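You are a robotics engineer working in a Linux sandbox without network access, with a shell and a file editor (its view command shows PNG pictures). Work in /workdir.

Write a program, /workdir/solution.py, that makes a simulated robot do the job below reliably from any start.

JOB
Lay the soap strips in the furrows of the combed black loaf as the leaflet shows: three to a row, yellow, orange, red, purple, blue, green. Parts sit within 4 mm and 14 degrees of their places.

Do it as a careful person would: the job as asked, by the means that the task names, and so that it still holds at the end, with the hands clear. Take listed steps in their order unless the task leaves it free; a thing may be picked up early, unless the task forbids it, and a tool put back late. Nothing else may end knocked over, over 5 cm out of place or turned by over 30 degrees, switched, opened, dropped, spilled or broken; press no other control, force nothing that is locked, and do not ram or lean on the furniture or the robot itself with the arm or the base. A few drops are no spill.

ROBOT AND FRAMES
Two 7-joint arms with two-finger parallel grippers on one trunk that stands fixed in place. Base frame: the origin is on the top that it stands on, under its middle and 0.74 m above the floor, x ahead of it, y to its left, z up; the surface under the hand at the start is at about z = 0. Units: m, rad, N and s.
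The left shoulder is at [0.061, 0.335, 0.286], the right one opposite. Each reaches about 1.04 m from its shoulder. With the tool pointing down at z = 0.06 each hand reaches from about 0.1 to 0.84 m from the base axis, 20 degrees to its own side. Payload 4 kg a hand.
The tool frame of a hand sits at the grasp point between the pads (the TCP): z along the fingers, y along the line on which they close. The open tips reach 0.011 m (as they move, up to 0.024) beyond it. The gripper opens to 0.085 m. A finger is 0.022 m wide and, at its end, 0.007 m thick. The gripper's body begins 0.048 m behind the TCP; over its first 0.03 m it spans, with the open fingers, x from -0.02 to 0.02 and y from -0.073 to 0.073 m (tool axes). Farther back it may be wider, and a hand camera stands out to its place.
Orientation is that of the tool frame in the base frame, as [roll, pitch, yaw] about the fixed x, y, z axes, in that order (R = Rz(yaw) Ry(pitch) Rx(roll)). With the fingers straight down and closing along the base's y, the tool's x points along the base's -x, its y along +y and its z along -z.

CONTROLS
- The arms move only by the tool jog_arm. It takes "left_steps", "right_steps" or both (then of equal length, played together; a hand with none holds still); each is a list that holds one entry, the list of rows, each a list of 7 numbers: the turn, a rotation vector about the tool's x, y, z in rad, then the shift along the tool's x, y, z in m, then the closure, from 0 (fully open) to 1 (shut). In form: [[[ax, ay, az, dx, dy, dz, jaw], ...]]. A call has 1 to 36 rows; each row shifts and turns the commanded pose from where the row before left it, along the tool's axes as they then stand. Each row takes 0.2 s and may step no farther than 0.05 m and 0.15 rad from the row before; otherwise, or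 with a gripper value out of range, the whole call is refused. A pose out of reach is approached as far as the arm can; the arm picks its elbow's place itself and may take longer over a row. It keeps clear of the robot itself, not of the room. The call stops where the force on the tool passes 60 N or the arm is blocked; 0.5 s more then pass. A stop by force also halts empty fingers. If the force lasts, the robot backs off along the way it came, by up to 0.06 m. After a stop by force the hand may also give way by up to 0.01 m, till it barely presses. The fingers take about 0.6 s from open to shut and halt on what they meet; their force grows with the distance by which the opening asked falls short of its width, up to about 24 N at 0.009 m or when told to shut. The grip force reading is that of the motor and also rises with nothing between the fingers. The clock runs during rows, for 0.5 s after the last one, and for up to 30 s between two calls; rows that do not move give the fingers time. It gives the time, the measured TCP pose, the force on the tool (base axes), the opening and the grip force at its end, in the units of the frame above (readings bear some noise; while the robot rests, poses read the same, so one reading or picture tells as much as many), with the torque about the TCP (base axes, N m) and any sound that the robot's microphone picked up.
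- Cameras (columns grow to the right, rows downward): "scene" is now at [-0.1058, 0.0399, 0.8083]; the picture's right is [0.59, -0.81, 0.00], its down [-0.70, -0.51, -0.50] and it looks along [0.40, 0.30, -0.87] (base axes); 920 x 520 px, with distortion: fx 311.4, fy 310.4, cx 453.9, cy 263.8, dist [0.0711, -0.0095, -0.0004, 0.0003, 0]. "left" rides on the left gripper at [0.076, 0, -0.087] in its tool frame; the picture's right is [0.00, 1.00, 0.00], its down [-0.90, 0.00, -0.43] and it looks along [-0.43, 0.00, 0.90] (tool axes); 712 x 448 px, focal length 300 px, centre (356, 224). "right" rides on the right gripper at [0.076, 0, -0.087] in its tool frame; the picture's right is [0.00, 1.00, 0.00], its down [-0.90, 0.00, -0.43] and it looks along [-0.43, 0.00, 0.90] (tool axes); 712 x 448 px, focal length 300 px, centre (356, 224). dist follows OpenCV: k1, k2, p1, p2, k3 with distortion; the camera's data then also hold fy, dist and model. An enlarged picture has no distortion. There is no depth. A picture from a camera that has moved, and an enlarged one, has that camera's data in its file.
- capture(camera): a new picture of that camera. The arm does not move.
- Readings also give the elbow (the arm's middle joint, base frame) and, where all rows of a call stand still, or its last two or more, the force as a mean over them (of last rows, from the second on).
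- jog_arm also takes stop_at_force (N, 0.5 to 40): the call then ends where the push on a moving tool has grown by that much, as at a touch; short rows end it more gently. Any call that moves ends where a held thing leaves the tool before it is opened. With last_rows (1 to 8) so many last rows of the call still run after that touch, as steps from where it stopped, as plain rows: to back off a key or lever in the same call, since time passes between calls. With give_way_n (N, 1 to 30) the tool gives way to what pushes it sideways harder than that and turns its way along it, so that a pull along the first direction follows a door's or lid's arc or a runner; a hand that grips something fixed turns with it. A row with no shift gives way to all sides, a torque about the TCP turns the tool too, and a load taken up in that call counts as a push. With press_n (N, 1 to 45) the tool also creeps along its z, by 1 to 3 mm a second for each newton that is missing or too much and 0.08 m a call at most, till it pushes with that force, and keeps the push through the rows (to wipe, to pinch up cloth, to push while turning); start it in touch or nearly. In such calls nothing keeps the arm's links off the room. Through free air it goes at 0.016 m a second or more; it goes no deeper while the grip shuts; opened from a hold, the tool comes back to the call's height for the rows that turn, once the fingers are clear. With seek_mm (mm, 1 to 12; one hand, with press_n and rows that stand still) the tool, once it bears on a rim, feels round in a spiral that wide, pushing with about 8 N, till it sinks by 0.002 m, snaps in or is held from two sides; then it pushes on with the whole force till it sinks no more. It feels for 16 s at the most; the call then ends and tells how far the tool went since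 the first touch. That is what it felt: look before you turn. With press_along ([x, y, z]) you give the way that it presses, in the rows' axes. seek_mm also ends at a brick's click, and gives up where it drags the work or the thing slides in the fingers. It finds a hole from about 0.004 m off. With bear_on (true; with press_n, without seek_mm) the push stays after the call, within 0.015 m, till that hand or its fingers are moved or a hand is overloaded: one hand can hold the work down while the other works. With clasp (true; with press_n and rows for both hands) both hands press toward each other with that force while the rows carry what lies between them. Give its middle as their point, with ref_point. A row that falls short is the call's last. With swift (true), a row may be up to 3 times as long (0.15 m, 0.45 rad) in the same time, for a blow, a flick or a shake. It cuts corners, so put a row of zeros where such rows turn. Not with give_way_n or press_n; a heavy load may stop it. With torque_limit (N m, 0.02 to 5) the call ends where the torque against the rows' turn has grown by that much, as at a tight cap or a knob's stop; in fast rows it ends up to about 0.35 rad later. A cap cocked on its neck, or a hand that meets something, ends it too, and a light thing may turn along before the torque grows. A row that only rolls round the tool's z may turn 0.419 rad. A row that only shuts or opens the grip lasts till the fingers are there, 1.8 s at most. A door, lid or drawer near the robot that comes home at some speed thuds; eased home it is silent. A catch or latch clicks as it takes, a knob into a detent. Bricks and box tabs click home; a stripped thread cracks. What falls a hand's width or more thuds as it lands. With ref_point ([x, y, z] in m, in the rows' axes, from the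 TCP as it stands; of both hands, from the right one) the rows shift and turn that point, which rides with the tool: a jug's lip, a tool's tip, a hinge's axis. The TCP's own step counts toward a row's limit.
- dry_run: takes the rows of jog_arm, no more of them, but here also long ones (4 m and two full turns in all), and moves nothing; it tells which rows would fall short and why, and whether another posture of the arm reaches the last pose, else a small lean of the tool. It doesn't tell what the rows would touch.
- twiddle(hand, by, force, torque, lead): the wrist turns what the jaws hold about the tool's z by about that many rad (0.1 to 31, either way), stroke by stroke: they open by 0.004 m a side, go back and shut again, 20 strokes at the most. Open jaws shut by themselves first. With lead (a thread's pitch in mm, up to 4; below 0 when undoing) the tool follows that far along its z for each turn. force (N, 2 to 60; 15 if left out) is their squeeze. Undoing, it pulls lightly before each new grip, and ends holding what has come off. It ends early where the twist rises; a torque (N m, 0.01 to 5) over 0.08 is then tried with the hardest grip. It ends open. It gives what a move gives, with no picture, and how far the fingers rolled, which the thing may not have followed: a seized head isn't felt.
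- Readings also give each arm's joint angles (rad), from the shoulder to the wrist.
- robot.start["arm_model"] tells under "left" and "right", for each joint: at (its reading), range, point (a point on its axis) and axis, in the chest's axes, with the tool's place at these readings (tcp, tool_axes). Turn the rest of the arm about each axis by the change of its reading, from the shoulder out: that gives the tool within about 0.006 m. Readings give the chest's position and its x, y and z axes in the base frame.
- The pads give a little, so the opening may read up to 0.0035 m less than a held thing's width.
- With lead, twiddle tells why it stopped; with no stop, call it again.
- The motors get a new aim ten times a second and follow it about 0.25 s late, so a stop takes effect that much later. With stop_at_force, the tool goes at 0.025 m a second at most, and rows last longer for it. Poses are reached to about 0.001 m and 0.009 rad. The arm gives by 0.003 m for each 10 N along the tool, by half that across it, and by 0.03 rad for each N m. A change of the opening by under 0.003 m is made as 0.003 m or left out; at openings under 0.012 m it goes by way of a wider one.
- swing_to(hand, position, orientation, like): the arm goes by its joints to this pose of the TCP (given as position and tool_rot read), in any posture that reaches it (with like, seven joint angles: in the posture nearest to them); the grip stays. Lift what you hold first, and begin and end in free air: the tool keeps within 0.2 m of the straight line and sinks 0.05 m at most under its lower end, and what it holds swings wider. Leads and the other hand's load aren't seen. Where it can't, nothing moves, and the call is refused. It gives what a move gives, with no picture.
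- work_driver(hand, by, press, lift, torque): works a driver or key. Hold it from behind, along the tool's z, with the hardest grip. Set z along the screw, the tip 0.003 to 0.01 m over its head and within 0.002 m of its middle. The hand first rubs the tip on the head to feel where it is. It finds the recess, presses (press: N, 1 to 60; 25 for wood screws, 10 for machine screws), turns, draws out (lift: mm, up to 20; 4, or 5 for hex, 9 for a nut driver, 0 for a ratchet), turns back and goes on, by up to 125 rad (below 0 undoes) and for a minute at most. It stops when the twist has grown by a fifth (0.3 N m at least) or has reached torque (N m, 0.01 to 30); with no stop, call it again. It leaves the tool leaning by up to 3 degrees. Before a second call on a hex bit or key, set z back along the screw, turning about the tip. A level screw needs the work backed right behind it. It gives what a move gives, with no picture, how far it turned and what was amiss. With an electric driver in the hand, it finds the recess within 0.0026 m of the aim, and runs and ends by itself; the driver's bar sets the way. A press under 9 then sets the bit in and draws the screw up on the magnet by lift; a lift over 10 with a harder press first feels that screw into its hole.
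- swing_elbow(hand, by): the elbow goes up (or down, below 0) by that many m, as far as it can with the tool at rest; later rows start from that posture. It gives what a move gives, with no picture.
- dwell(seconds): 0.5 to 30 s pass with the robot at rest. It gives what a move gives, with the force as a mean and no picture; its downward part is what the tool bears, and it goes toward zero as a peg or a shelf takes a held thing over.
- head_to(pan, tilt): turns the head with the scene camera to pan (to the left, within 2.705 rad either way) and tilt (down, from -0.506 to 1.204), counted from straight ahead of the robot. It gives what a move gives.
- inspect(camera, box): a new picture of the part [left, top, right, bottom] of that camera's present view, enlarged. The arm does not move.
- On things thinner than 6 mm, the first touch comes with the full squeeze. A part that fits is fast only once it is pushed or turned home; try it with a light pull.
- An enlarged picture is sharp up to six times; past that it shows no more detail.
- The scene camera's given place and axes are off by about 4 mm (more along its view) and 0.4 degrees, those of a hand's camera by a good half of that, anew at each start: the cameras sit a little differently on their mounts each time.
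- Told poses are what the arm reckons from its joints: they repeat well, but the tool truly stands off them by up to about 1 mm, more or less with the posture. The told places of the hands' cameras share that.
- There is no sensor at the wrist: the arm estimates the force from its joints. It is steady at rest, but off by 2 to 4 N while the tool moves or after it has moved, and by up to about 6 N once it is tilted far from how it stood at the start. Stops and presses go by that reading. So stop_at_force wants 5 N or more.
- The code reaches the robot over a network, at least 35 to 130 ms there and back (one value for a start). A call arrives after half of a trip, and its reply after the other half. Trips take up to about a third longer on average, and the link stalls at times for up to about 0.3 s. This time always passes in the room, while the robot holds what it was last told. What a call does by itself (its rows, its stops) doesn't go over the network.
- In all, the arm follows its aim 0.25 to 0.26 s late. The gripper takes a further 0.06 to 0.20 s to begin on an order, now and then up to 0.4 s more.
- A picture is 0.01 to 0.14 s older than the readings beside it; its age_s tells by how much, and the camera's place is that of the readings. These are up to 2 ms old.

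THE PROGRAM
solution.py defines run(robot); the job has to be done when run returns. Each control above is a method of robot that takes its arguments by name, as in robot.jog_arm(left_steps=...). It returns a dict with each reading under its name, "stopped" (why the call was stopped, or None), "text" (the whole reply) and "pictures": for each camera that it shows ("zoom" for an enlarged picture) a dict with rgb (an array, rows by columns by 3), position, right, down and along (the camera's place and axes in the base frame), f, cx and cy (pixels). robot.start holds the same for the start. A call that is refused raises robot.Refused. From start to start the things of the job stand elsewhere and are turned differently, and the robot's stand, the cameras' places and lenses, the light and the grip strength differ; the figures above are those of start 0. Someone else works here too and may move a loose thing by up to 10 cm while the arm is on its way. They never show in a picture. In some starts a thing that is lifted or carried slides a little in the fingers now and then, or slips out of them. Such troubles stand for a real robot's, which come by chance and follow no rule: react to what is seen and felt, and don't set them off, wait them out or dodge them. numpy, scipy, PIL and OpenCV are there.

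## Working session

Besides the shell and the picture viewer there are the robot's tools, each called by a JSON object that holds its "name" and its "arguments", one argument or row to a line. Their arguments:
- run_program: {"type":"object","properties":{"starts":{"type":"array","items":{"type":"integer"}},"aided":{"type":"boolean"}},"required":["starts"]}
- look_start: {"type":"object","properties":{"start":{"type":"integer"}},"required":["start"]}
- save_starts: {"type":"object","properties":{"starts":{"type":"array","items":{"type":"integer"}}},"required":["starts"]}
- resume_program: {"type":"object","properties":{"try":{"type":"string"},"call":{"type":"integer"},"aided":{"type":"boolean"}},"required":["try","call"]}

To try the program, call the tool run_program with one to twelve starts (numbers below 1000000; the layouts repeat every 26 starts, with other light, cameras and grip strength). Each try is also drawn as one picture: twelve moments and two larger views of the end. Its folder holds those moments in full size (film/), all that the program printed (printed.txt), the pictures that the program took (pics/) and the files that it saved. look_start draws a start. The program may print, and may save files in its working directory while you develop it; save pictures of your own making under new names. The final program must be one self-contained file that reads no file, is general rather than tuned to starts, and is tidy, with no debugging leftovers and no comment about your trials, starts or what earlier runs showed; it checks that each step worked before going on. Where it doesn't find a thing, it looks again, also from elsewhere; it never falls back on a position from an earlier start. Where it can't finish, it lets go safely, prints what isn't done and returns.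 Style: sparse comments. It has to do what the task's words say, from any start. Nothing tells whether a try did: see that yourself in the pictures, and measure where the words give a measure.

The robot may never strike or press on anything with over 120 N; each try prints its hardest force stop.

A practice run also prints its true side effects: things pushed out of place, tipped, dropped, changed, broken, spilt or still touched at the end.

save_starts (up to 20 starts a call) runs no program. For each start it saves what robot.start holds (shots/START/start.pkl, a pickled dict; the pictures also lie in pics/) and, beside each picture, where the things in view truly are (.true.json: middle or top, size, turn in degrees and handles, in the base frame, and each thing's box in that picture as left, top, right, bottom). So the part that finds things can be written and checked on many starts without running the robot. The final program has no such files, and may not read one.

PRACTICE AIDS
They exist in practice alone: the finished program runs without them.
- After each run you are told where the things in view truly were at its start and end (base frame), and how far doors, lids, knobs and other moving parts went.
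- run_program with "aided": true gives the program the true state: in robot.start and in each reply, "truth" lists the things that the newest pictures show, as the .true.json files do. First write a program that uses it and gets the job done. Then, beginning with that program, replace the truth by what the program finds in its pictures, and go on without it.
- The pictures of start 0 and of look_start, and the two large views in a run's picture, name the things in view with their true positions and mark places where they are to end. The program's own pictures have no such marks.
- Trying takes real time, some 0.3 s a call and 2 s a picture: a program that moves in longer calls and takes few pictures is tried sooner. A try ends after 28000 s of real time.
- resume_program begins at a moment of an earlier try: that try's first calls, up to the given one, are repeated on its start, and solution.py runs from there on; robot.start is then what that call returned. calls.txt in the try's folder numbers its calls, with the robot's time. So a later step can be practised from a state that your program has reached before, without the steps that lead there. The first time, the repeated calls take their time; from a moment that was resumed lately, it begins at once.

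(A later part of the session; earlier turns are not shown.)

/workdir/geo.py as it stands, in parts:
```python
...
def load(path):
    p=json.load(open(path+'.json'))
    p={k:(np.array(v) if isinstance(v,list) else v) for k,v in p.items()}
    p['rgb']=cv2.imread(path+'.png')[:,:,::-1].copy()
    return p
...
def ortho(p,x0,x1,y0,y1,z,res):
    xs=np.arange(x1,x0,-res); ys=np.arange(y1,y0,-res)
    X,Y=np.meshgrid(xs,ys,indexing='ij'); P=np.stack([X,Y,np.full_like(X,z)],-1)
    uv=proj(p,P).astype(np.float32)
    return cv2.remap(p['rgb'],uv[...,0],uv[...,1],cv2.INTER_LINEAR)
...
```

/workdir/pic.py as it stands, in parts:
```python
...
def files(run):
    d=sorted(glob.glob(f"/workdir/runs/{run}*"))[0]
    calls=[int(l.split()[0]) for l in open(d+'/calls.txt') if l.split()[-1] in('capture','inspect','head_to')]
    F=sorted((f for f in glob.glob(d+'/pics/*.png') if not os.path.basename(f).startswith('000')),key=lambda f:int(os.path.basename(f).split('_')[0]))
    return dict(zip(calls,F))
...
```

{"name": "run_program", "arguments": {
  "starts": [200,201,202,203,204,205,206,207,208,209,210,211]
}}

```text
start 200: the program ran to its end; ended at 808 s after 597 calls; force stops 0; side effects: none; picture: runs/044_start200/film.png
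truly, at the start (base frame, m): yellow soap strip middle [0.258, 0.121, 0.007], turned -32.0 degrees; yellow soap strip middle [0.428, 0.395, 0.007], turned 1.0 degrees; orange soap strip middle [0.255, 0.34, 0.007], turned -8.0 degrees; orange soap strip middle [0.16, -0.064, 0.007], turned -2.0 degrees; orange soap strip middle [0.519, -0.111, 0.007], turned -95.0 degrees; red soap strip middle [0.325, -0.038, 0.007], turned -13.0 degrees; red soap strip middle [0.257, 0.232, 0.007], turned 175.0 degrees; red soap strip middle [0.153, -0.19, 0.007], turned -177.0 degrees; purple soap strip middle [0.258, 0.45, 0.007], turned 21.0 degrees; purple soap strip middle [0.492, 0.478, 0.007], turned -140.0 degrees; purple soap strip middle [0.146, 0.024, 0.007], turned 75.0 degrees; blue soap strip middle [0.105, 0.194, 0.007], turned -79.0 degrees; blue soap strip middle [0.375, -0.147, 0.007], turned -161.0 degrees; blue soap strip middle [0.367, -0.104, 0.007], turned 0.0 degrees; green soap strip middle [0.177, -0.113, 0.007], turned -168.0 degrees; green soap strip middle [0.272, 0.4, 0.007], turned -5.0 degrees
truly, at the end (base frame, m): yellow soap strip middle [0.426, 0.082, 0.099], turned -90.0 degrees; yellow soap strip middle [0.426, 0.278, 0.099], turned -89.0 degrees; yellow soap strip middle [0.426, 0.181, 0.099], turned -91.0 degrees; orange soap strip middle [0.411, 0.278, 0.099], turned -91.0 degrees; orange soap strip middle [0.412, 0.182, 0.099], turned 90.0 degrees; orange soap strip middle [0.411, 0.083, 0.099], turned -90.0 degrees; red soap strip middle [0.396, 0.278, 0.099], turned 90.0 degrees; red soap strip middle [0.396, 0.182, 0.099], turned -90.0 degrees; red soap strip middle [0.396, 0.084, 0.099], turned -90.0 degrees; purple soap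 strip middle [0.382, 0.279, 0.099], turned 90.0 degrees; purple soap strip middle [0.381, 0.182, 0.099], turned 90.0 degrees; purple soap strip middle [0.382, 0.085, 0.099], turned 90.0 degrees; blue soap strip middle [0.367, 0.281, 0.099], turned 90.0 degrees; blue soap strip middle [0.367, 0.182, 0.099], turned -90.0 degrees; blue soap strip middle [0.367, 0.083, 0.099], turned 90.0 degrees; green soap strip middle [0.352, 0.183, 0.099], turned -89.0 degrees
setback: left arm stopped in row 5 (left hand): the held thing left the tool; the commanded pose is now the measured one

start 201: the program ran to its end; ended at 689 s after 563 calls; force stops 0; side effects: none; picture: runs/044_start201/film.png
truly, at the start (base frame, m): yellow soap strip middle [0.12, 0.026, 0.007], turned 157.0 degrees; yellow soap strip middle [0.177, 0.376, 0.007], turned 3.0 degrees; yellow soap strip middle [0.267, 0.336, 0.007], turned 177.0 degrees; orange soap strip middle [0.273, 0.248, 0.007], turned 108.0 degrees; orange soap strip middle [0.245, 0.025, 0.007], turned -4.0 degrees; orange soap strip middle [0.484, -0.162, 0.007], turned 19.0 degrees; red soap strip middle [0.151, -0.072, 0.007], turned 168.0 degrees; red soap strip middle [0.23, 0.15, 0.007], turned -4.0 degrees; red soap strip middle [0.305, -0.129, 0.007], turned -4.0 degrees; purple soap strip middle [0.37, 0.39, 0.007], turned -176.0 degrees; purple soap strip middle [0.378, 0.312, 0.007], turned 13.0 degrees; purple soap strip middle [0.144, 0.153, 0.007], turned 108.0 degrees; blue soap strip middle [0.487, 0.304, 0.007], turned -94.0 degrees; blue soap strip middle [0.448, -0.239, 0.007], turned 6.0 degrees; blue soap strip middle [0.326, -0.218, 0.007], turned -165.0 degrees; green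 soap strip middle [0.17, -0.159, 0.007], turned -76.0 degrees
truly, at the end (base frame, m): yellow soap strip middle [0.426, 0.081, 0.099], turned 90.0 degrees; yellow soap strip middle [0.426, 0.18, 0.099], turned 90.0 degrees; yellow soap strip middle [0.426, -0.016, 0.099], turned 90.0 degrees; orange soap strip middle [0.412, 0.081, 0.099], turned 90.0 degrees; orange soap strip middle [0.411, -0.017, 0.099], turned -90.0 degrees; orange soap strip middle [0.411, 0.179, 0.099], turned 90.0 degrees; red soap strip middle [0.396, 0.079, 0.099], turned 90.0 degrees; red soap strip middle [0.396, -0.018, 0.099], turned -90.0 degrees; red soap strip middle [0.396, 0.179, 0.099], turned 90.0 degrees; purple soap strip middle [0.381, 0.08, 0.099], turned -90.0 degrees; purple soap strip middle [0.381, 0.177, 0.099], turned -90.0 degrees; purple soap strip middle [0.381, -0.017, 0.099], turned 90.0 degrees; blue soap strip middle [0.367, 0.179, 0.099], turned -90.0 degrees; blue soap strip middle [0.367, 0.081, 0.099], turned 90.0 degrees; blue soap strip middle [0.367, -0.017, 0.099], turned -90.0 degrees; green soap strip middle [0.352, -0.016, 0.099], turned -90.0 degrees
setback: right arm stopped in row 5 (right hand): the held thing left the tool; the commanded pose is now the measured one

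start 202: the program ran to its end; ended at 722 s after 546 calls; force stops 0; side effects: none; picture: runs/044_start202/film.png
truly, at the start (base frame, m): yellow soap strip middle [0.163, 0.342, 0.007], turned -87.0 degrees; yellow soap strip middle [0.246, 0.388, 0.007], turned 177.0 degrees; yellow soap strip middle [0.451, 0.3, 0.007], turned 1.0 degrees; orange soap strip middle [0.136, 0.244, 0.007], turned -31.0 degrees; orange soap strip middle [0.481, -0.205, 0.007], turned -65.0 degrees; orange soap strip middle [0.384, -0.151, 0.007], turned 0.0 degrees; red soap strip middle [0.198, -0.143, 0.007], turned 24.0 degrees; red soap strip middle [0.241, 0.055, 0.007], turned 27.0 degrees; red soap strip middle [0.268, -0.275, 0.007], turned -90.0 degrees; purple soap strip middle [0.236, 0.343, 0.007], turned -18.0 degrees; purple soap strip middle [0.478, 0.351, 0.007], turned -6.0 degrees; purple soap strip middle [0.265, -0.059, 0.007], turned 9.0 degrees; blue soap strip middle [0.251, 0.116, 0.007], turned 2.0 degrees; blue soap strip middle [0.084, -0.129, 0.007], turned -170.0 degrees; blue soap strip middle [0.413, -0.217, 0.007], turned -104.0 degrees; green soap strip middle [0.094, 0.022, 0.007], turned 71.0 degrees
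truly, at the end (base frame, m): yellow soap strip middle [0.426, 0.179, 0.099], turned 90.0 degrees; yellow soap strip middle [0.426, 0.082, 0.099], turned 90.0 degrees; yellow soap strip middle [0.427, -0.016, 0.099], turned -89.0 degrees; orange soap strip middle [0.412, 0.08, 0.099], turned -90.0 degrees; orange soap strip middle [0.411, -0.018, 0.099], turned -90.0 degrees; orange soap strip middle [0.411, 0.179, 0.099], turned 91.0 degrees; red soap strip middle [0.396, -0.017, 0.099], turned 90.0 degrees; red soap strip middle [0.396, 0.081, 0.099], turned 90.0 degrees; red soap strip middle [0.396, 0.18, 0.099], turned -90.0 degrees; purple soap strip middle [0.382, 0.179, 0.099], turned -90.0 degrees; purple soap strip middle [0.382, -0.015, 0.099], turned -90.0 degrees; purple soap strip middle [0.382, 0.083, 0.099], turned 90.0 degrees; blue soap strip middle [0.367, 0.081, 0.099], turned -90.0 degrees; blue soap strip middle [0.366, 0.18, 0.099], turned -90.0 degrees; blue soap strip middle [0.367, -0.017, 0.099], turned -90.0 degrees; green soap strip middle [0.352, 0.18, 0.099], turned 90.0 degrees
setback: the fingers found no yellow strip between them
setback: right arm stopped in row 4 (right hand): the held thing left the tool; the commanded pose is now the measured one

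start 203: the program ran to its end; ended at 718 s after 557 calls; force stops 0; side effects: none; picture: runs/044_start203/film.png
truly, at the start (base frame, m): yellow soap strip middle [0.231, 0.454, 0.007], turned -6.0 degrees; yellow soap strip middle [0.061, 0.677, 0.007], turned 32.0 degrees; yellow soap strip middle [0.457, 0.724, 0.007], turned -6.0 degrees; orange soap strip middle [0.228, 0.632, 0.007], turned 13.0 degrees; orange soap strip middle [0.233, 0.332, 0.007], turned 4.0 degrees; orange soap strip middle [0.383, 0.233, 0.007], turned -178.0 degrees; red soap strip middle [0.489, 0.185, 0.007], turned 142.0 degrees; red soap strip middle [0.149, 0.538, 0.007], turned -173.0 degrees; red soap strip middle [0.222, 0.368, 0.007], turned 0.0 degrees; purple soap strip middle [0.481, 0.535, 0.007], turned 92.0 degrees; purple soap strip middle [0.287, 0.746, 0.007], turned -47.0 degrees; purple soap strip middle [0.119, 0.477, 0.007], turned 33.0 degrees; blue soap strip middle [0.262, 0.592, 0.007], turned 2.0 degrees; blue soap strip middle [0.198, 0.28, 0.007], turned -2.0 degrees; blue soap strip middle [0.291, 0.194, 0.007], turned -97.0 degrees; green soap strip middle [0.195, 0.115, 0.007], turned -136.0 degrees
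truly, at the end (base frame, m): yellow soap strip middle [0.427, 0.578, 0.099], turned -90.0 degrees; yellow soap strip middle [0.426, 0.48, 0.099], turned -89.0 degrees; yellow soap strip middle [0.426, 0.383, 0.099], turned -90.0 degrees; orange soap strip middle [0.411, 0.383, 0.099], turned -90.0 degrees; orange soap strip middle [0.412, 0.577, 0.099], turned 90.0 degrees; orange soap strip middle [0.411, 0.481, 0.099], turned -90.0 degrees; red soap strip middle [0.397, 0.384, 0.099], turned 90.0 degrees; red soap strip middle [0.397, 0.481, 0.099], turned 90.0 degrees; red soap strip middle [0.396, 0.579, 0.099], turned 90.0 degrees; purple soap strip middle [0.382, 0.578, 0.099], turned -90.0 degrees; purple soap strip middle [0.381, 0.382, 0.099], turned -90.0 degrees; purple soap strip middle [0.382, 0.48, 0.099], turned 90.0 degrees; blue soap strip middle [0.366, 0.48, 0.099], turned -90.0 degrees; blue soap strip middle [0.367, 0.579, 0.099], turned 90.0 degrees; blue soap strip middle [0.367, 0.382, 0.099], turned -90.0 degrees; green soap strip middle [0.351, 0.48, 0.099], turned -91.0 degrees

start 204: the program ran to its end; ended at 977 s after 643 calls; force stops 0; side effects: none; picture: runs/044_start204/film.png
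truly, at the start (base frame, m): yellow soap strip middle [0.215, 0.258, 0.007], turned 174.0 degrees; yellow soap strip middle [0.129, 0.565, 0.007], turned -19.0 degrees; yellow soap strip middle [0.417, 0.496, 0.007], turned -6.0 degrees; orange soap strip middle [0.24, 0.429, 0.007], turned -14.0 degrees; orange soap strip middle [0.26, 0.133, 0.007], turned -18.0 degrees; orange soap strip middle [0.135, 0.057, 0.007], turned 177.0 degrees; red soap strip middle [0.268, 0.05, 0.007], turned -17.0 degrees; red soap strip middle [0.089, 0.215, 0.007], turned 74.0 degrees; purple soap strip middle [0.291, 0.547, 0.007], turned 27.0 degrees; purple soap strip middle [0.437, 0.576, 0.007], turned -1.0 degrees; purple soap strip middle [0.213, 0.222, 0.007], turned 1.0 degrees; blue soap strip middle [0.189, 0.322, 0.007], turned 149.0 degrees; blue soap strip middle [0.222, -0.083, 0.007], turned -6.0 degrees; blue soap strip middle [0.38, 0.034, 0.007], turned 159.0 degrees; green soap strip middle [0.224, -0.037, 0.007], turned 1.0 degrees; green soap strip middle [0.233, 0.487, 0.007], turned 13.0 degrees
truly, at the end (base frame, m): yellow soap strip middle [0.426, 0.378, 0.099], turned -90.0 degrees; yellow soap strip middle [0.426, 0.28, 0.099], turned -90.0 degrees; yellow soap strip middle [0.426, 0.183, 0.099], turned -90.0 degrees; orange soap strip middle [0.411, 0.182, 0.099], turned -90.0 degrees; orange soap strip middle [0.411, 0.378, 0.099], turned 90.0 degrees; orange soap strip middle [0.411, 0.281, 0.099], turned -89.0 degrees; red soap strip middle [0.397, 0.184, 0.099], turned -90.0 degrees; red soap strip middle [0.396, 0.281, 0.099], turned -90.0 degrees; red soap strip middle [0.397, 0.378, 0.099], turned 90.0 degrees; purple soap strip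 middle [0.382, 0.28, 0.099], turned -90.0 degrees; purple soap strip middle [0.382, 0.183, 0.099], turned -90.0 degrees; purple soap strip middle [0.381, 0.379, 0.099], turned -90.0 degrees; blue soap strip middle [0.367, 0.379, 0.099], turned -90.0 degrees; blue soap strip middle [0.367, 0.183, 0.099], turned 90.0 degrees; blue soap strip middle [0.367, 0.282, 0.099], turned -90.0 degrees; green soap strip middle [0.351, 0.183, 0.099], turned 91.0 degrees

start 205: the program ran to its end; ended at 795 s after 568 calls; force stops 0; side effects: none; picture: runs/044_start205/film.png
truly, at the start (base frame, m): yellow soap strip middle [0.262, 0.454, 0.007], turned -180.0 degrees; yellow soap strip middle [0.091, 0.521, 0.007], turned -98.0 degrees; yellow soap strip middle [0.302, 0.756, 0.007], turned 44.0 degrees; orange soap strip middle [0.257, 0.638, 0.007], turned 6.0 degrees; orange soap strip middle [0.167, 0.328, 0.007], turned 0.0 degrees; orange soap strip middle [0.269, 0.256, 0.007], turned 76.0 degrees; red soap strip middle [0.467, 0.25, 0.007], turned -166.0 degrees; red soap strip middle [0.267, 0.554, 0.007], turned -19.0 degrees; red soap strip middle [0.235, 0.381, 0.007], turned 16.0 degrees; purple soap strip middle [0.537, 0.767, 0.007], turned 171.0 degrees; purple soap strip middle [0.488, 0.667, 0.007], turned -102.0 degrees; purple soap strip middle [0.148, 0.266, 0.007], turned 179.0 degrees; blue soap strip middle [0.123, 0.723, 0.007], turned -125.0 degrees; blue soap strip middle [0.145, 0.418, 0.007], turned -77.0 degrees; blue soap strip middle [0.465, 0.192, 0.007], turned 3.0 degrees; green soap strip middle [0.359, 0.227, 0.007], turned -136.0 degrees
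truly, at the end (base frame, m): yellow soap strip middle [0.426, 0.579, 0.099], turned -90.0 degrees; yellow soap strip middle [0.426, 0.481, 0.099], turned 90.0 degrees; yellow soap strip middle [0.426, 0.383, 0.099], turned -90.0 degrees; orange soap strip middle [0.411, 0.383, 0.099], turned -90.0 degrees; orange soap strip middle [0.411, 0.58, 0.099], turned 90.0 degrees; orange soap strip middle [0.411, 0.481, 0.099], turned 90.0 degrees; red soap strip middle [0.396, 0.482, 0.099], turned -90.0 degrees; red soap strip middle [0.397, 0.384, 0.099], turned -90.0 degrees; red soap strip middle [0.396, 0.58, 0.099], turned 91.0 degrees; purple soap strip middle [0.381, 0.579, 0.099], turned 90.0 degrees; purple soap strip middle [0.381, 0.384, 0.099], turned -90.0 degrees; purple soap strip middle [0.381, 0.481, 0.099], turned 90.0 degrees; blue soap strip middle [0.367, 0.482, 0.099], turned 90.0 degrees; blue soap strip middle [0.367, 0.58, 0.099], turned -90.0 degrees; blue soap strip middle [0.366, 0.382, 0.099], turned 90.0 degrees; green soap strip middle [0.352, 0.48, 0.099], turned -90.0 degrees

start 206: the program ran to its end; ended at 995 s after 732 calls; force stops 0; side effects: none; picture: runs/044_start206/film.png
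truly, at the start (base frame, m): yellow soap strip middle [0.236, 0.152, 0.007], turned -156.0 degrees; yellow soap strip middle [0.21, 0.567, 0.007], turned 159.0 degrees; yellow soap strip middle [0.377, 0.492, 0.007], turned -2.0 degrees; orange soap strip middle [0.18, 0.309, 0.007], turned 178.0 degrees; orange soap strip middle [0.083, 0.121, 0.007], turned -111.0 degrees; orange soap strip middle [0.374, 0.044, 0.007], turned 11.0 degrees; red soap strip middle [0.218, 0.035, 0.007], turned 1.0 degrees; red soap strip middle [0.256, 0.35, 0.007], turned -11.0 degrees; red soap strip middle [0.152, -0.094, 0.007], turned -146.0 degrees; purple soap strip middle [0.306, 0.564, 0.007], turned -98.0 degrees; purple soap strip middle [0.395, 0.584, 0.007], turned 171.0 degrees; purple soap strip middle [0.208, 0.242, 0.007], turned 11.0 degrees; blue soap strip middle [0.244, 0.394, 0.007], turned 4.0 degrees; blue soap strip middle [0.235, 0.079, 0.007], turned 9.0 degrees; blue soap strip middle [0.489, 0.027, 0.007], turned 12.0 degrees; green soap strip middle [0.184, -0.018, 0.007], turned -8.0 degrees
truly, at the end (base frame, m): yellow soap strip middle [0.426, 0.282, 0.099], turned -90.0 degrees; yellow soap strip middle [0.426, 0.184, 0.099], turned 91.0 degrees; yellow soap strip middle [0.426, 0.38, 0.099], turned -90.0 degrees; orange soap strip middle [0.411, 0.38, 0.099], turned -89.0 degrees; orange soap strip middle [0.411, 0.282, 0.099], turned -90.0 degrees; orange soap strip middle [0.412, 0.184, 0.099], turned 90.0 degrees; red soap strip middle [0.396, 0.381, 0.099], turned 91.0 degrees; red soap strip middle [0.396, 0.283, 0.099], turned 90.0 degrees; red soap strip middle [0.397, 0.185, 0.099], turned -90.0 degrees; purple soap strip middle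 [0.382, 0.184, 0.099], turned -90.0 degrees; purple soap strip middle [0.382, 0.282, 0.099], turned 90.0 degrees; purple soap strip middle [0.382, 0.38, 0.099], turned 90.0 degrees; blue soap strip middle [0.367, 0.38, 0.099], turned -90.0 degrees; blue soap strip middle [0.367, 0.184, 0.099], turned 90.0 degrees; blue soap strip middle [0.367, 0.281, 0.099], turned 90.0 degrees; green soap strip middle [0.352, 0.184, 0.099], turned 90.0 degrees
setback: left arm stopped in row 5 (left hand): the held thing left the tool; the commanded pose is now the measured one
setback: right arm stopped in row 3 (right hand): the force on the tool changed by as much as was asked; the commanded pose now lies on the row's line, as far along as the tool got
setback: left arm stopped in row 4 (left hand): the held thing left the tool; the commanded pose is now the measured one
setback: left arm stopped in row 5 (left hand): the held thing left the tool; the commanded pose is now the measured one

start 207: the program ran to its end; ended at 687 s after 574 calls; force stops 0; side effects: none; picture: runs/044_start207/film.png
truly, at the start (base frame, m): yellow soap strip middle [0.246, 0.112, 0.007], turned -6.0 degrees; yellow soap strip middle [0.245, 0.424, 0.007], turned 156.0 degrees; yellow soap strip middle [0.423, 0.378, 0.007], turned -2.0 degrees; orange soap strip middle [0.247, 0.289, 0.007], turned 7.0 degrees; orange soap strip middle [0.283, -0.001, 0.007], turned -127.0 degrees; orange soap strip middle [0.403, -0.144, 0.007], turned 19.0 degrees; red soap strip middle [0.448, -0.089, 0.007], turned 8.0 degrees; red soap strip middle [0.129, 0.179, 0.007], turned 111.0 degrees; red soap strip middle [0.137, 0.034, 0.007], turned 23.0 degrees; purple soap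 strip middle [0.373, 0.412, 0.007], turned -1.0 degrees; purple soap strip middle [0.412, 0.447, 0.007], turned -5.0 degrees; purple soap strip middle [0.253, 0.072, 0.007], turned -1.0 degrees; blue soap strip middle [0.251, 0.209, 0.007], turned -21.0 degrees; blue soap strip middle [0.204, -0.067, 0.007], turned -108.0 degrees; blue soap strip middle [0.417, -0.191, 0.007], turned -176.0 degrees; green soap strip middle [0.104, -0.073, 0.007], turned -119.0 degrees
truly, at the end (base frame, m): yellow soap strip middle [0.427, 0.035, 0.099], turned 90.0 degrees; yellow soap strip middle [0.427, 0.228, 0.099], turned 90.0 degrees; yellow soap strip middle [0.426, 0.131, 0.099], turned -90.0 degrees; orange soap strip middle [0.412, 0.131, 0.099], turned 90.0 degrees; orange soap strip middle [0.411, 0.228, 0.099], turned -90.0 degrees; orange soap strip middle [0.411, 0.034, 0.099], turned 90.0 degrees; red soap strip middle [0.396, 0.228, 0.099], turned -90.0 degrees; red soap strip middle [0.396, 0.031, 0.099], turned 90.0 degrees; red soap strip middle [0.396, 0.132, 0.099], turned 90.0 degrees; purple soap strip middle [0.382, 0.131, 0.099], turned -90.0 degrees; purple soap strip middle [0.382, 0.228, 0.099], turned -90.0 degrees; purple soap strip middle [0.381, 0.033, 0.099], turned 90.0 degrees; blue soap strip middle [0.366, 0.228, 0.099], turned 90.0 degrees; blue soap strip middle [0.367, 0.034, 0.099], turned -90.0 degrees; blue soap strip middle [0.367, 0.132, 0.099], turned -90.0 degrees; green soap strip middle [0.352, 0.131, 0.099], turned -90.0 degrees
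setback: the fingers found no orange strip between them

start 208: the program ran to its end; ended at 738 s after 576 calls; force stops 0; side effects: none; picture: runs/044_start208/film.png
truly, at the start (base frame, m): yellow soap strip middle [0.269, 0.417, 0.007], turned -41.0 degrees; yellow soap strip middle [0.281, 0.745, 0.007], turned 127.0 degrees; yellow soap strip middle [0.118, 0.621, 0.007], turned -65.0 degrees; orange soap strip middle [0.391, 0.706, 0.007], turned -23.0 degrees; orange soap strip middle [0.244, 0.329, 0.007], turned 19.0 degrees; orange soap strip middle [0.153, 0.162, 0.007], turned 151.0 degrees; red soap strip middle [0.239, 0.245, 0.007], turned 19.0 degrees; red soap strip middle [0.23, 0.536, 0.007], turned 4.0 degrees; red soap strip middle [0.49, 0.424, 0.007], turned -67.0 degrees; purple soap strip middle [0.054, 0.66, 0.007], turned -81.0 degrees; purple soap strip middle [0.443, 0.789, 0.007], turned -1.0 degrees; purple soap strip middle [0.124, 0.494, 0.007], turned 114.0 degrees; blue soap strip middle [0.265, 0.581, 0.007], turned 0.0 degrees; blue soap strip middle [0.166, 0.263, 0.007], turned -85.0 degrees; blue soap strip middle [0.38, 0.231, 0.007], turned 105.0 degrees; green soap strip middle [0.281, 0.148, 0.007], turned 7.0 degrees
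truly, at the end (base frame, m): yellow soap strip middle [0.426, 0.578, 0.099], turned -90.0 degrees; yellow soap strip middle [0.426, 0.382, 0.099], turned 90.0 degrees; yellow soap strip middle [0.426, 0.482, 0.099], turned -90.0 degrees; orange soap strip middle [0.411, 0.579, 0.099], turned -90.0 degrees; orange soap strip middle [0.411, 0.482, 0.099], turned -91.0 degrees; orange soap strip middle [0.411, 0.383, 0.099], turned 90.0 degrees; red soap strip middle [0.397, 0.482, 0.099], turned 90.0 degrees; red soap strip middle [0.396, 0.382, 0.099], turned -90.0 degrees; red soap strip middle [0.396, 0.58, 0.099], turned -90.0 degrees; purple soap strip middle [0.382, 0.48, 0.099], turned -90.0 degrees; purple soap strip middle [0.381, 0.383, 0.099], turned -90.0 degrees; purple soap strip middle [0.381, 0.578, 0.099], turned 90.0 degrees; blue soap strip middle [0.367, 0.384, 0.099], turned -90.0 degrees; blue soap strip middle [0.367, 0.578, 0.099], turned -90.0 degrees; blue soap strip middle [0.367, 0.481, 0.099], turned 90.0 degrees; green soap strip middle [0.352, 0.481, 0.099], turned 90.0 degrees
setback: left arm stopped in row 2 (left hand): the held thing left the tool; the commanded pose is now the measured one
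setback: left arm stopped in row 5 (left hand): the held thing left the tool; the commanded pose is now the measured one

start 209: the program ran to its end; ended at 848 s after 652 calls; force stops 0; side effects: none; picture: runs/044_start209/film.png
truly, at the start (base frame, m): yellow soap strip middle [0.247, 0.063, 0.007], turned 4.0 degrees; yellow soap strip middle [0.166, 0.355, 0.007], turned 175.0 degrees; yellow soap strip middle [0.31, 0.358, 0.007], turned 69.0 degrees; orange soap strip middle [0.134, -0.043, 0.007], turned -82.0 degrees; orange soap strip middle [0.245, -0.072, 0.007], turned -8.0 degrees; orange soap strip middle [0.38, -0.15, 0.007], turned -5.0 degrees; red soap strip middle [0.144, -0.173, 0.007], turned 29.0 degrees; red soap strip middle [0.157, 0.091, 0.007], turned -86.0 degrees; red soap strip middle [0.242, -0.016, 0.007], turned 2.0 degrees; purple soap strip middle [0.261, 0.28, 0.007], turned -85.0 degrees; purple soap strip middle [0.441, 0.318, 0.007], turned 158.0 degrees; purple soap strip middle [0.236, 0.026, 0.007], turned 0.0 degrees; blue soap strip middle [0.261, 0.181, 0.007], turned -12.0 degrees; blue soap strip middle [0.254, -0.152, 0.007], turned -7.0 degrees; blue soap strip middle [0.462, -0.207, 0.007], turned 149.0 degrees; green soap strip middle [0.205, -0.241, 0.007], turned -18.0 degrees
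truly, at the end (base frame, m): yellow soap strip middle [0.427, 0.178, 0.099], turned -90.0 degrees; yellow soap strip middle [0.427, -0.016, 0.099], turned 90.0 degrees; yellow soap strip middle [0.426, 0.08, 0.099], turned 90.0 degrees; orange soap strip middle [0.411, 0.081, 0.099], turned -90.0 degrees; orange soap strip middle [0.411, -0.017, 0.099], turned -90.0 degrees; orange soap strip middle [0.411, 0.179, 0.099], turned 90.0 degrees; red soap strip middle [0.396, 0.18, 0.099], turned 90.0 degrees; red soap strip middle [0.396, -0.017, 0.099], turned -90.0 degrees; red soap strip middle [0.396, 0.081, 0.099], turned -90.0 degrees; purple soap strip middle [0.382, 0.081, 0.099], turned -90.0 degrees; purple soap strip middle [0.382, 0.179, 0.099], turned 90.0 degrees; purple soap strip middle [0.381, -0.018, 0.099], turned 90.0 degrees; blue soap strip middle [0.367, 0.179, 0.099], turned 90.0 degrees; blue soap strip middle [0.367, -0.017, 0.099], turned 90.0 degrees; blue soap strip middle [0.366, 0.082, 0.099], turned 90.0 degrees; green soap strip middle [0.352, -0.016, 0.099], turned 89.0 degrees
setback: the fingers found no yellow strip between them

start 210: the program ran to its end; ended at 752 s after 565 calls; force stops 0; side effects: none; picture: runs/044_start210/film.png
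truly, at the start (base frame, m): yellow soap strip middle [0.238, 0.054, 0.007], turned 8.0 degrees; yellow soap strip middle [0.192, 0.386, 0.007], turned -157.0 degrees; yellow soap strip middle [0.38, 0.31, 0.007], turned -12.0 degrees; orange soap strip middle [0.264, 0.249, 0.007], turned 161.0 degrees; orange soap strip middle [0.124, 0.069, 0.007], turned -119.0 degrees; orange soap strip middle [0.387, -0.151, 0.007], turned 6.0 degrees; red soap strip middle [0.302, -0.225, 0.007], turned 104.0 degrees; red soap strip middle [0.258, 0.182, 0.007], turned 5.0 degrees; red soap strip middle [0.441, -0.256, 0.007], turned -173.0 degrees; purple soap strip middle [0.076, 0.237, 0.007], turned -155.0 degrees; purple soap strip middle [0.504, 0.344, 0.007], turned 4.0 degrees; purple soap strip middle [0.123, -0.045, 0.007], turned 108.0 degrees; blue soap strip middle [0.216, -0.076, 0.007], turned 12.0 degrees; blue soap strip middle [0.116, -0.18, 0.007], turned -103.0 degrees; blue soap strip middle [0.449, -0.2, 0.007], turned 20.0 degrees; green soap strip middle [0.206, -0.214, 0.007], turned -159.0 degrees
truly, at the end (base frame, m): yellow soap strip middle [0.426, -0.016, 0.099], turned 90.0 degrees; yellow soap strip middle [0.426, 0.081, 0.099], turned 89.0 degrees; yellow soap strip middle [0.426, 0.179, 0.099], turned -90.0 degrees; orange soap strip middle [0.411, -0.018, 0.099], turned 90.0 degrees; orange soap strip middle [0.411, 0.081, 0.099], turned -90.0 degrees; orange soap strip middle [0.411, 0.179, 0.099], turned 90.0 degrees; red soap strip middle [0.397, -0.016, 0.099], turned 90.0 degrees; red soap strip middle [0.396, 0.08, 0.099], turned -90.0 degrees; red soap strip middle [0.397, 0.179, 0.099], turned -90.0 degrees; purple soap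 strip middle [0.381, 0.178, 0.099], turned -91.0 degrees; purple soap strip middle [0.382, -0.016, 0.099], turned -90.0 degrees; purple soap strip middle [0.382, 0.081, 0.099], turned 90.0 degrees; blue soap strip middle [0.366, 0.08, 0.099], turned -90.0 degrees; blue soap strip middle [0.367, 0.18, 0.099], turned -90.0 degrees; blue soap strip middle [0.367, -0.018, 0.099], turned 90.0 degrees; green soap strip middle [0.352, -0.016, 0.099], turned -90.0 degrees
setback: the fingers found no yellow strip between them

start 211: the program ran to its end; ended at 1134 s after 686 calls; force stops 0; side effects: none; picture: runs/044_start211/film.png
truly, at the start (base frame, m): yellow soap strip middle [0.256, 0.247, 0.007], turned 1.0 degrees; yellow soap strip middle [0.396, 0.542, 0.007], turned -161.0 degrees; orange soap strip middle [0.256, 0.432, 0.007], turned -11.0 degrees; orange soap strip middle [0.136, 0.159, 0.007], turned 116.0 degrees; orange soap strip middle [0.338, 0.002, 0.007], turned -170.0 degrees; red soap strip middle [0.138, 0.039, 0.007], turned -162.0 degrees; red soap strip middle [0.26, 0.37, 0.007], turned -21.0 degrees; red soap strip middle [0.259, 0.116, 0.007], turned 18.0 degrees; purple soap strip middle [0.508, 0.398, 0.007], turned -90.0 degrees; purple soap strip middle [0.235, 0.193, 0.007], turned -15.0 degrees; blue soap strip middle [0.137, 0.303, 0.007], turned -104.0 degrees; blue soap strip middle [0.18, -0.054, 0.007], turned 113.0 degrees; blue soap strip middle [0.474, -0.011, 0.007], turned 91.0 degrees; green soap strip middle [0.326, 0.06, 0.007], turned 163.0 degrees; green soap strip middle [0.276, 0.51, 0.007], turned 17.0 degrees; green soap strip middle [0.247, 0.302, 0.007], turned 0.0 degrees
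truly, at the end (base frame, m): yellow soap strip middle [0.426, 0.379, 0.099], turned -90.0 degrees; yellow soap strip middle [0.426, 0.281, 0.099], turned 91.0 degrees; yellow soap strip middle [0.427, 0.182, 0.099], turned 90.0 degrees; orange soap strip middle [0.412, 0.378, 0.099], turned -90.0 degrees; orange soap strip middle [0.412, 0.28, 0.099], turned 90.0 degrees; orange soap strip middle [0.411, 0.182, 0.099], turned -90.0 degrees; red soap strip middle [0.397, 0.281, 0.099], turned -90.0 degrees; red soap strip middle [0.396, 0.379, 0.099], turned 89.0 degrees; red soap strip middle [0.397, 0.181, 0.099], turned 90.0 degrees; purple soap strip middle [0.382, 0.281, 0.099], turned -90.0 degrees; purple soap strip middle [0.382, 0.378, 0.099], turned -90.0 degrees; purple soap strip middle [0.382, 0.184, 0.099], turned 90.0 degrees; blue soap strip middle [0.367, 0.379, 0.099], turned 90.0 degrees; blue soap strip middle [0.367, 0.28, 0.099], turned -90.0 degrees; blue soap strip middle [0.367, 0.182, 0.099], turned 89.0 degrees; green soap strip middle [0.352, 0.379, 0.099], turned -90.0 degrees
```

```bash
cd /workdir; cat geo.py; ls runs/044_start200; ls runs/044_start200/pics | tail -8; ls runs/044_start200/film; tail -n 12 runs/044_start200/calls.txt | cut -c1-200; for d in runs/044_*; do echo "$d: $(grep -c . $d/printed.txt) lines; $(grep -c 'not done' $d/printed.txt) not done"; done; cat runs/044_start206/printed.txt
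```

```text
import numpy as np, cv2, json, pickle
def load(path):
    p=json.load(open(path+'.json'))
    p={k:(np.array(v) if isinstance(v,list) else v) for k,v in p.items()}
    p['rgb']=cv2.imread(path+'.png')[:,:,::-1].copy()
    return p
def proj(p,P):
    P=np.asarray(P,float); d=P-p['position']
    z=d@p['along']; x=d@p['right']/z; y=d@p['down']/z
    if 'dist' in p and p['dist'] is not None:
        k1,k2,p1,p2,k3=p['dist']; r2=x*x+y*y; g=1+k1*r2+k2*r2*r2+k3*r2**3
        x,y=x*g+2*p1*x*y+p2*(r2+2*x*x),y*g+p1*(r2+2*y*y)+2*p2*x*y
    return np.stack([p['f']*x+p['cx'],p.get('fy',p['f'])*y+p['cy']],-1)
def ray(p,uv):
    uv=np.asarray(uv,float)
    x=(uv[...,0]-p['cx'])/p['f']; y=(uv[...,1]-p['cy'])/p.get('fy',p['f'])
    if 'dist' in p:
        n=cv2.undistortPoints(np.stack([x,y],-1).reshape(-1,1,2),np.eye(3),np.array(p['dist'],float)).reshape(uv.shape); x,y=n[...,0],n[...,1]
    return x[...,None]*p['right']+y[...,None]*p['down']+p['along']
def onz(p,uv,z):
    d=ray(p,uv); return p['position']+d*((z-p['position'][2])/d[...,2])[...,None]
def ortho(p,x0,x1,y0,y1,z,res):
    xs=np.arange(x1,x0,-res); ys=np.arange(y1,y0,-res)
    X,Y=np.meshgrid(xs,ys,indexing='ij'); P=np.stack([X,Y,np.full_like(X,z)],-1)
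    uv=proj(p,P).astype(np.float32)
    return cv2.remap(p['rgb'],uv[...,0],uv[...,1],cv2.INTER_LINEAR)
def tri(ps,uvs):
    A=np.zeros((3,3));b=np.zeros(3)
    for p,uv in zip(ps,uvs):
        d=ray(p,uv);d/=np.linalg.norm(d);M=np.eye(3)-np.outer(d,d);A+=M;b+=M@p['position']
    X=np.linalg.solve(A,b)
    return X,[proj(p,X)-uv for p,uv in zip(ps,uvs)]
calls.txt
film
film.png
pics
printed.txt
solution.py
637_left.json
637_left.png
638_zoom.json
638_zoom.png
641_left.json
641_left.png
644_left.json
644_left.png
00_0s.png
01_31s.png
02_78s.png
03_109s.png
04_154s.png
05_194s.png
06_273s.png
07_342s.png
08_471s.png
09_584s.png
10_764s.png
11_808s.png
586 794.4 s jog_arm
587 796.0 s jog_arm
588 796.1 s capture
589 796.3 s inspect
590 796.5 s dry_run
591 800.0 s jog_arm
592 800.1 s capture
593 800.5 s dry_run
594 802.5 s jog_arm
595 802.6 s capture
596 803.0 s dry_run
597 807.5 s jog_arm
runs/044_start200: 1 lines; 0 not done
runs/044_start201: 1 lines; 0 not done
runs/044_start202: 2 lines; 0 not done
runs/044_start203: 0 lines; 0 not done
runs/044_start204: 0 lines; 0 not done
runs/044_start205: 0 lines; 0 not done
runs/044_start206: 4 lines; 0 not done
runs/044_start207: 1 lines; 0 not done
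runs/044_start208: 2 lines; 0 not done
runs/044_start209: 1 lines; 0 not done
runs/044_start210: 1 lines; 0 not done
runs/044_start211: 0 lines; 0 not done
setback: left arm stopped in row 5 (left hand): the held thing left the tool; the commanded pose is now the measured one
setback: right arm stopped in row 3 (right hand): the force on the tool changed by as much as was asked; the commanded pose now lies on the row's line, as far along as the tool got
setback: left arm stopped in row 4 (left hand): the held thing left the tool; the commanded pose is now the measured one
setback: left arm stopped in row 5 (left hand): the held thing left the tool; the commanded pose is now the measured one
```

```bash
cd /workdir && cat > endcheck.py <<'E'
"""Orthorectify the last overlook picture of each try of a run and draw the nominal seats on it."""
import sys, glob, re, numpy as np, cv2
from geo import *
Y0={}
run=sys.argv[1]
tiles=[]
for d in sorted(glob.glob(f'runs/{run}_start*')):
    fs=sorted([f[:-4] for f in glob.glob(d+'/pics/*.png') if 'zoom' not in f and 'scene' not in f],key=lambda f:int(f.split('/')[-1].split('_')[0]))
    best=None
    for f in fs[-2:]:
        p=load(f)
        res=0.0005
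        o=ortho(p,0.30,0.48,-0.15,0.70,0.102,res)
        hsv=cv2.cvtColor(o,cv2.COLOR_RGB2HSV)
        g=(hsv[...,0]>50)&(hsv[...,0]<85)&(hsv[...,1]>90)&(hsv[...,2]>50)
        if best is None or g.sum()>best[0]: best=(g.sum(),p,g)
    _,p,g=best
    yc=0.70-np.nonzero(g)[1].mean()*res
    y0=min((.081,.131,.181,.281,.381,.481),key=lambda y:abs(y-yc))
    o=ortho(p,0.32,0.46,y0-0.17,y0+0.17,0.102,0.0005).copy()
    cv2.putText(o,d.split('start')[1],(4,16),0,0.6,(255,255,0),2)
    tiles.append(o[:280,:680])
while len(tiles)%2: tiles.append(0*tiles[0])
m=np.vstack([np.hstack(tiles[i:i+2]) for i in range(0,len(tiles),2)])
cv2.imwrite(f'end_{run}.png',m[:,:,::-1])
E
python endcheck.py 044
```

```text
(no output)
```

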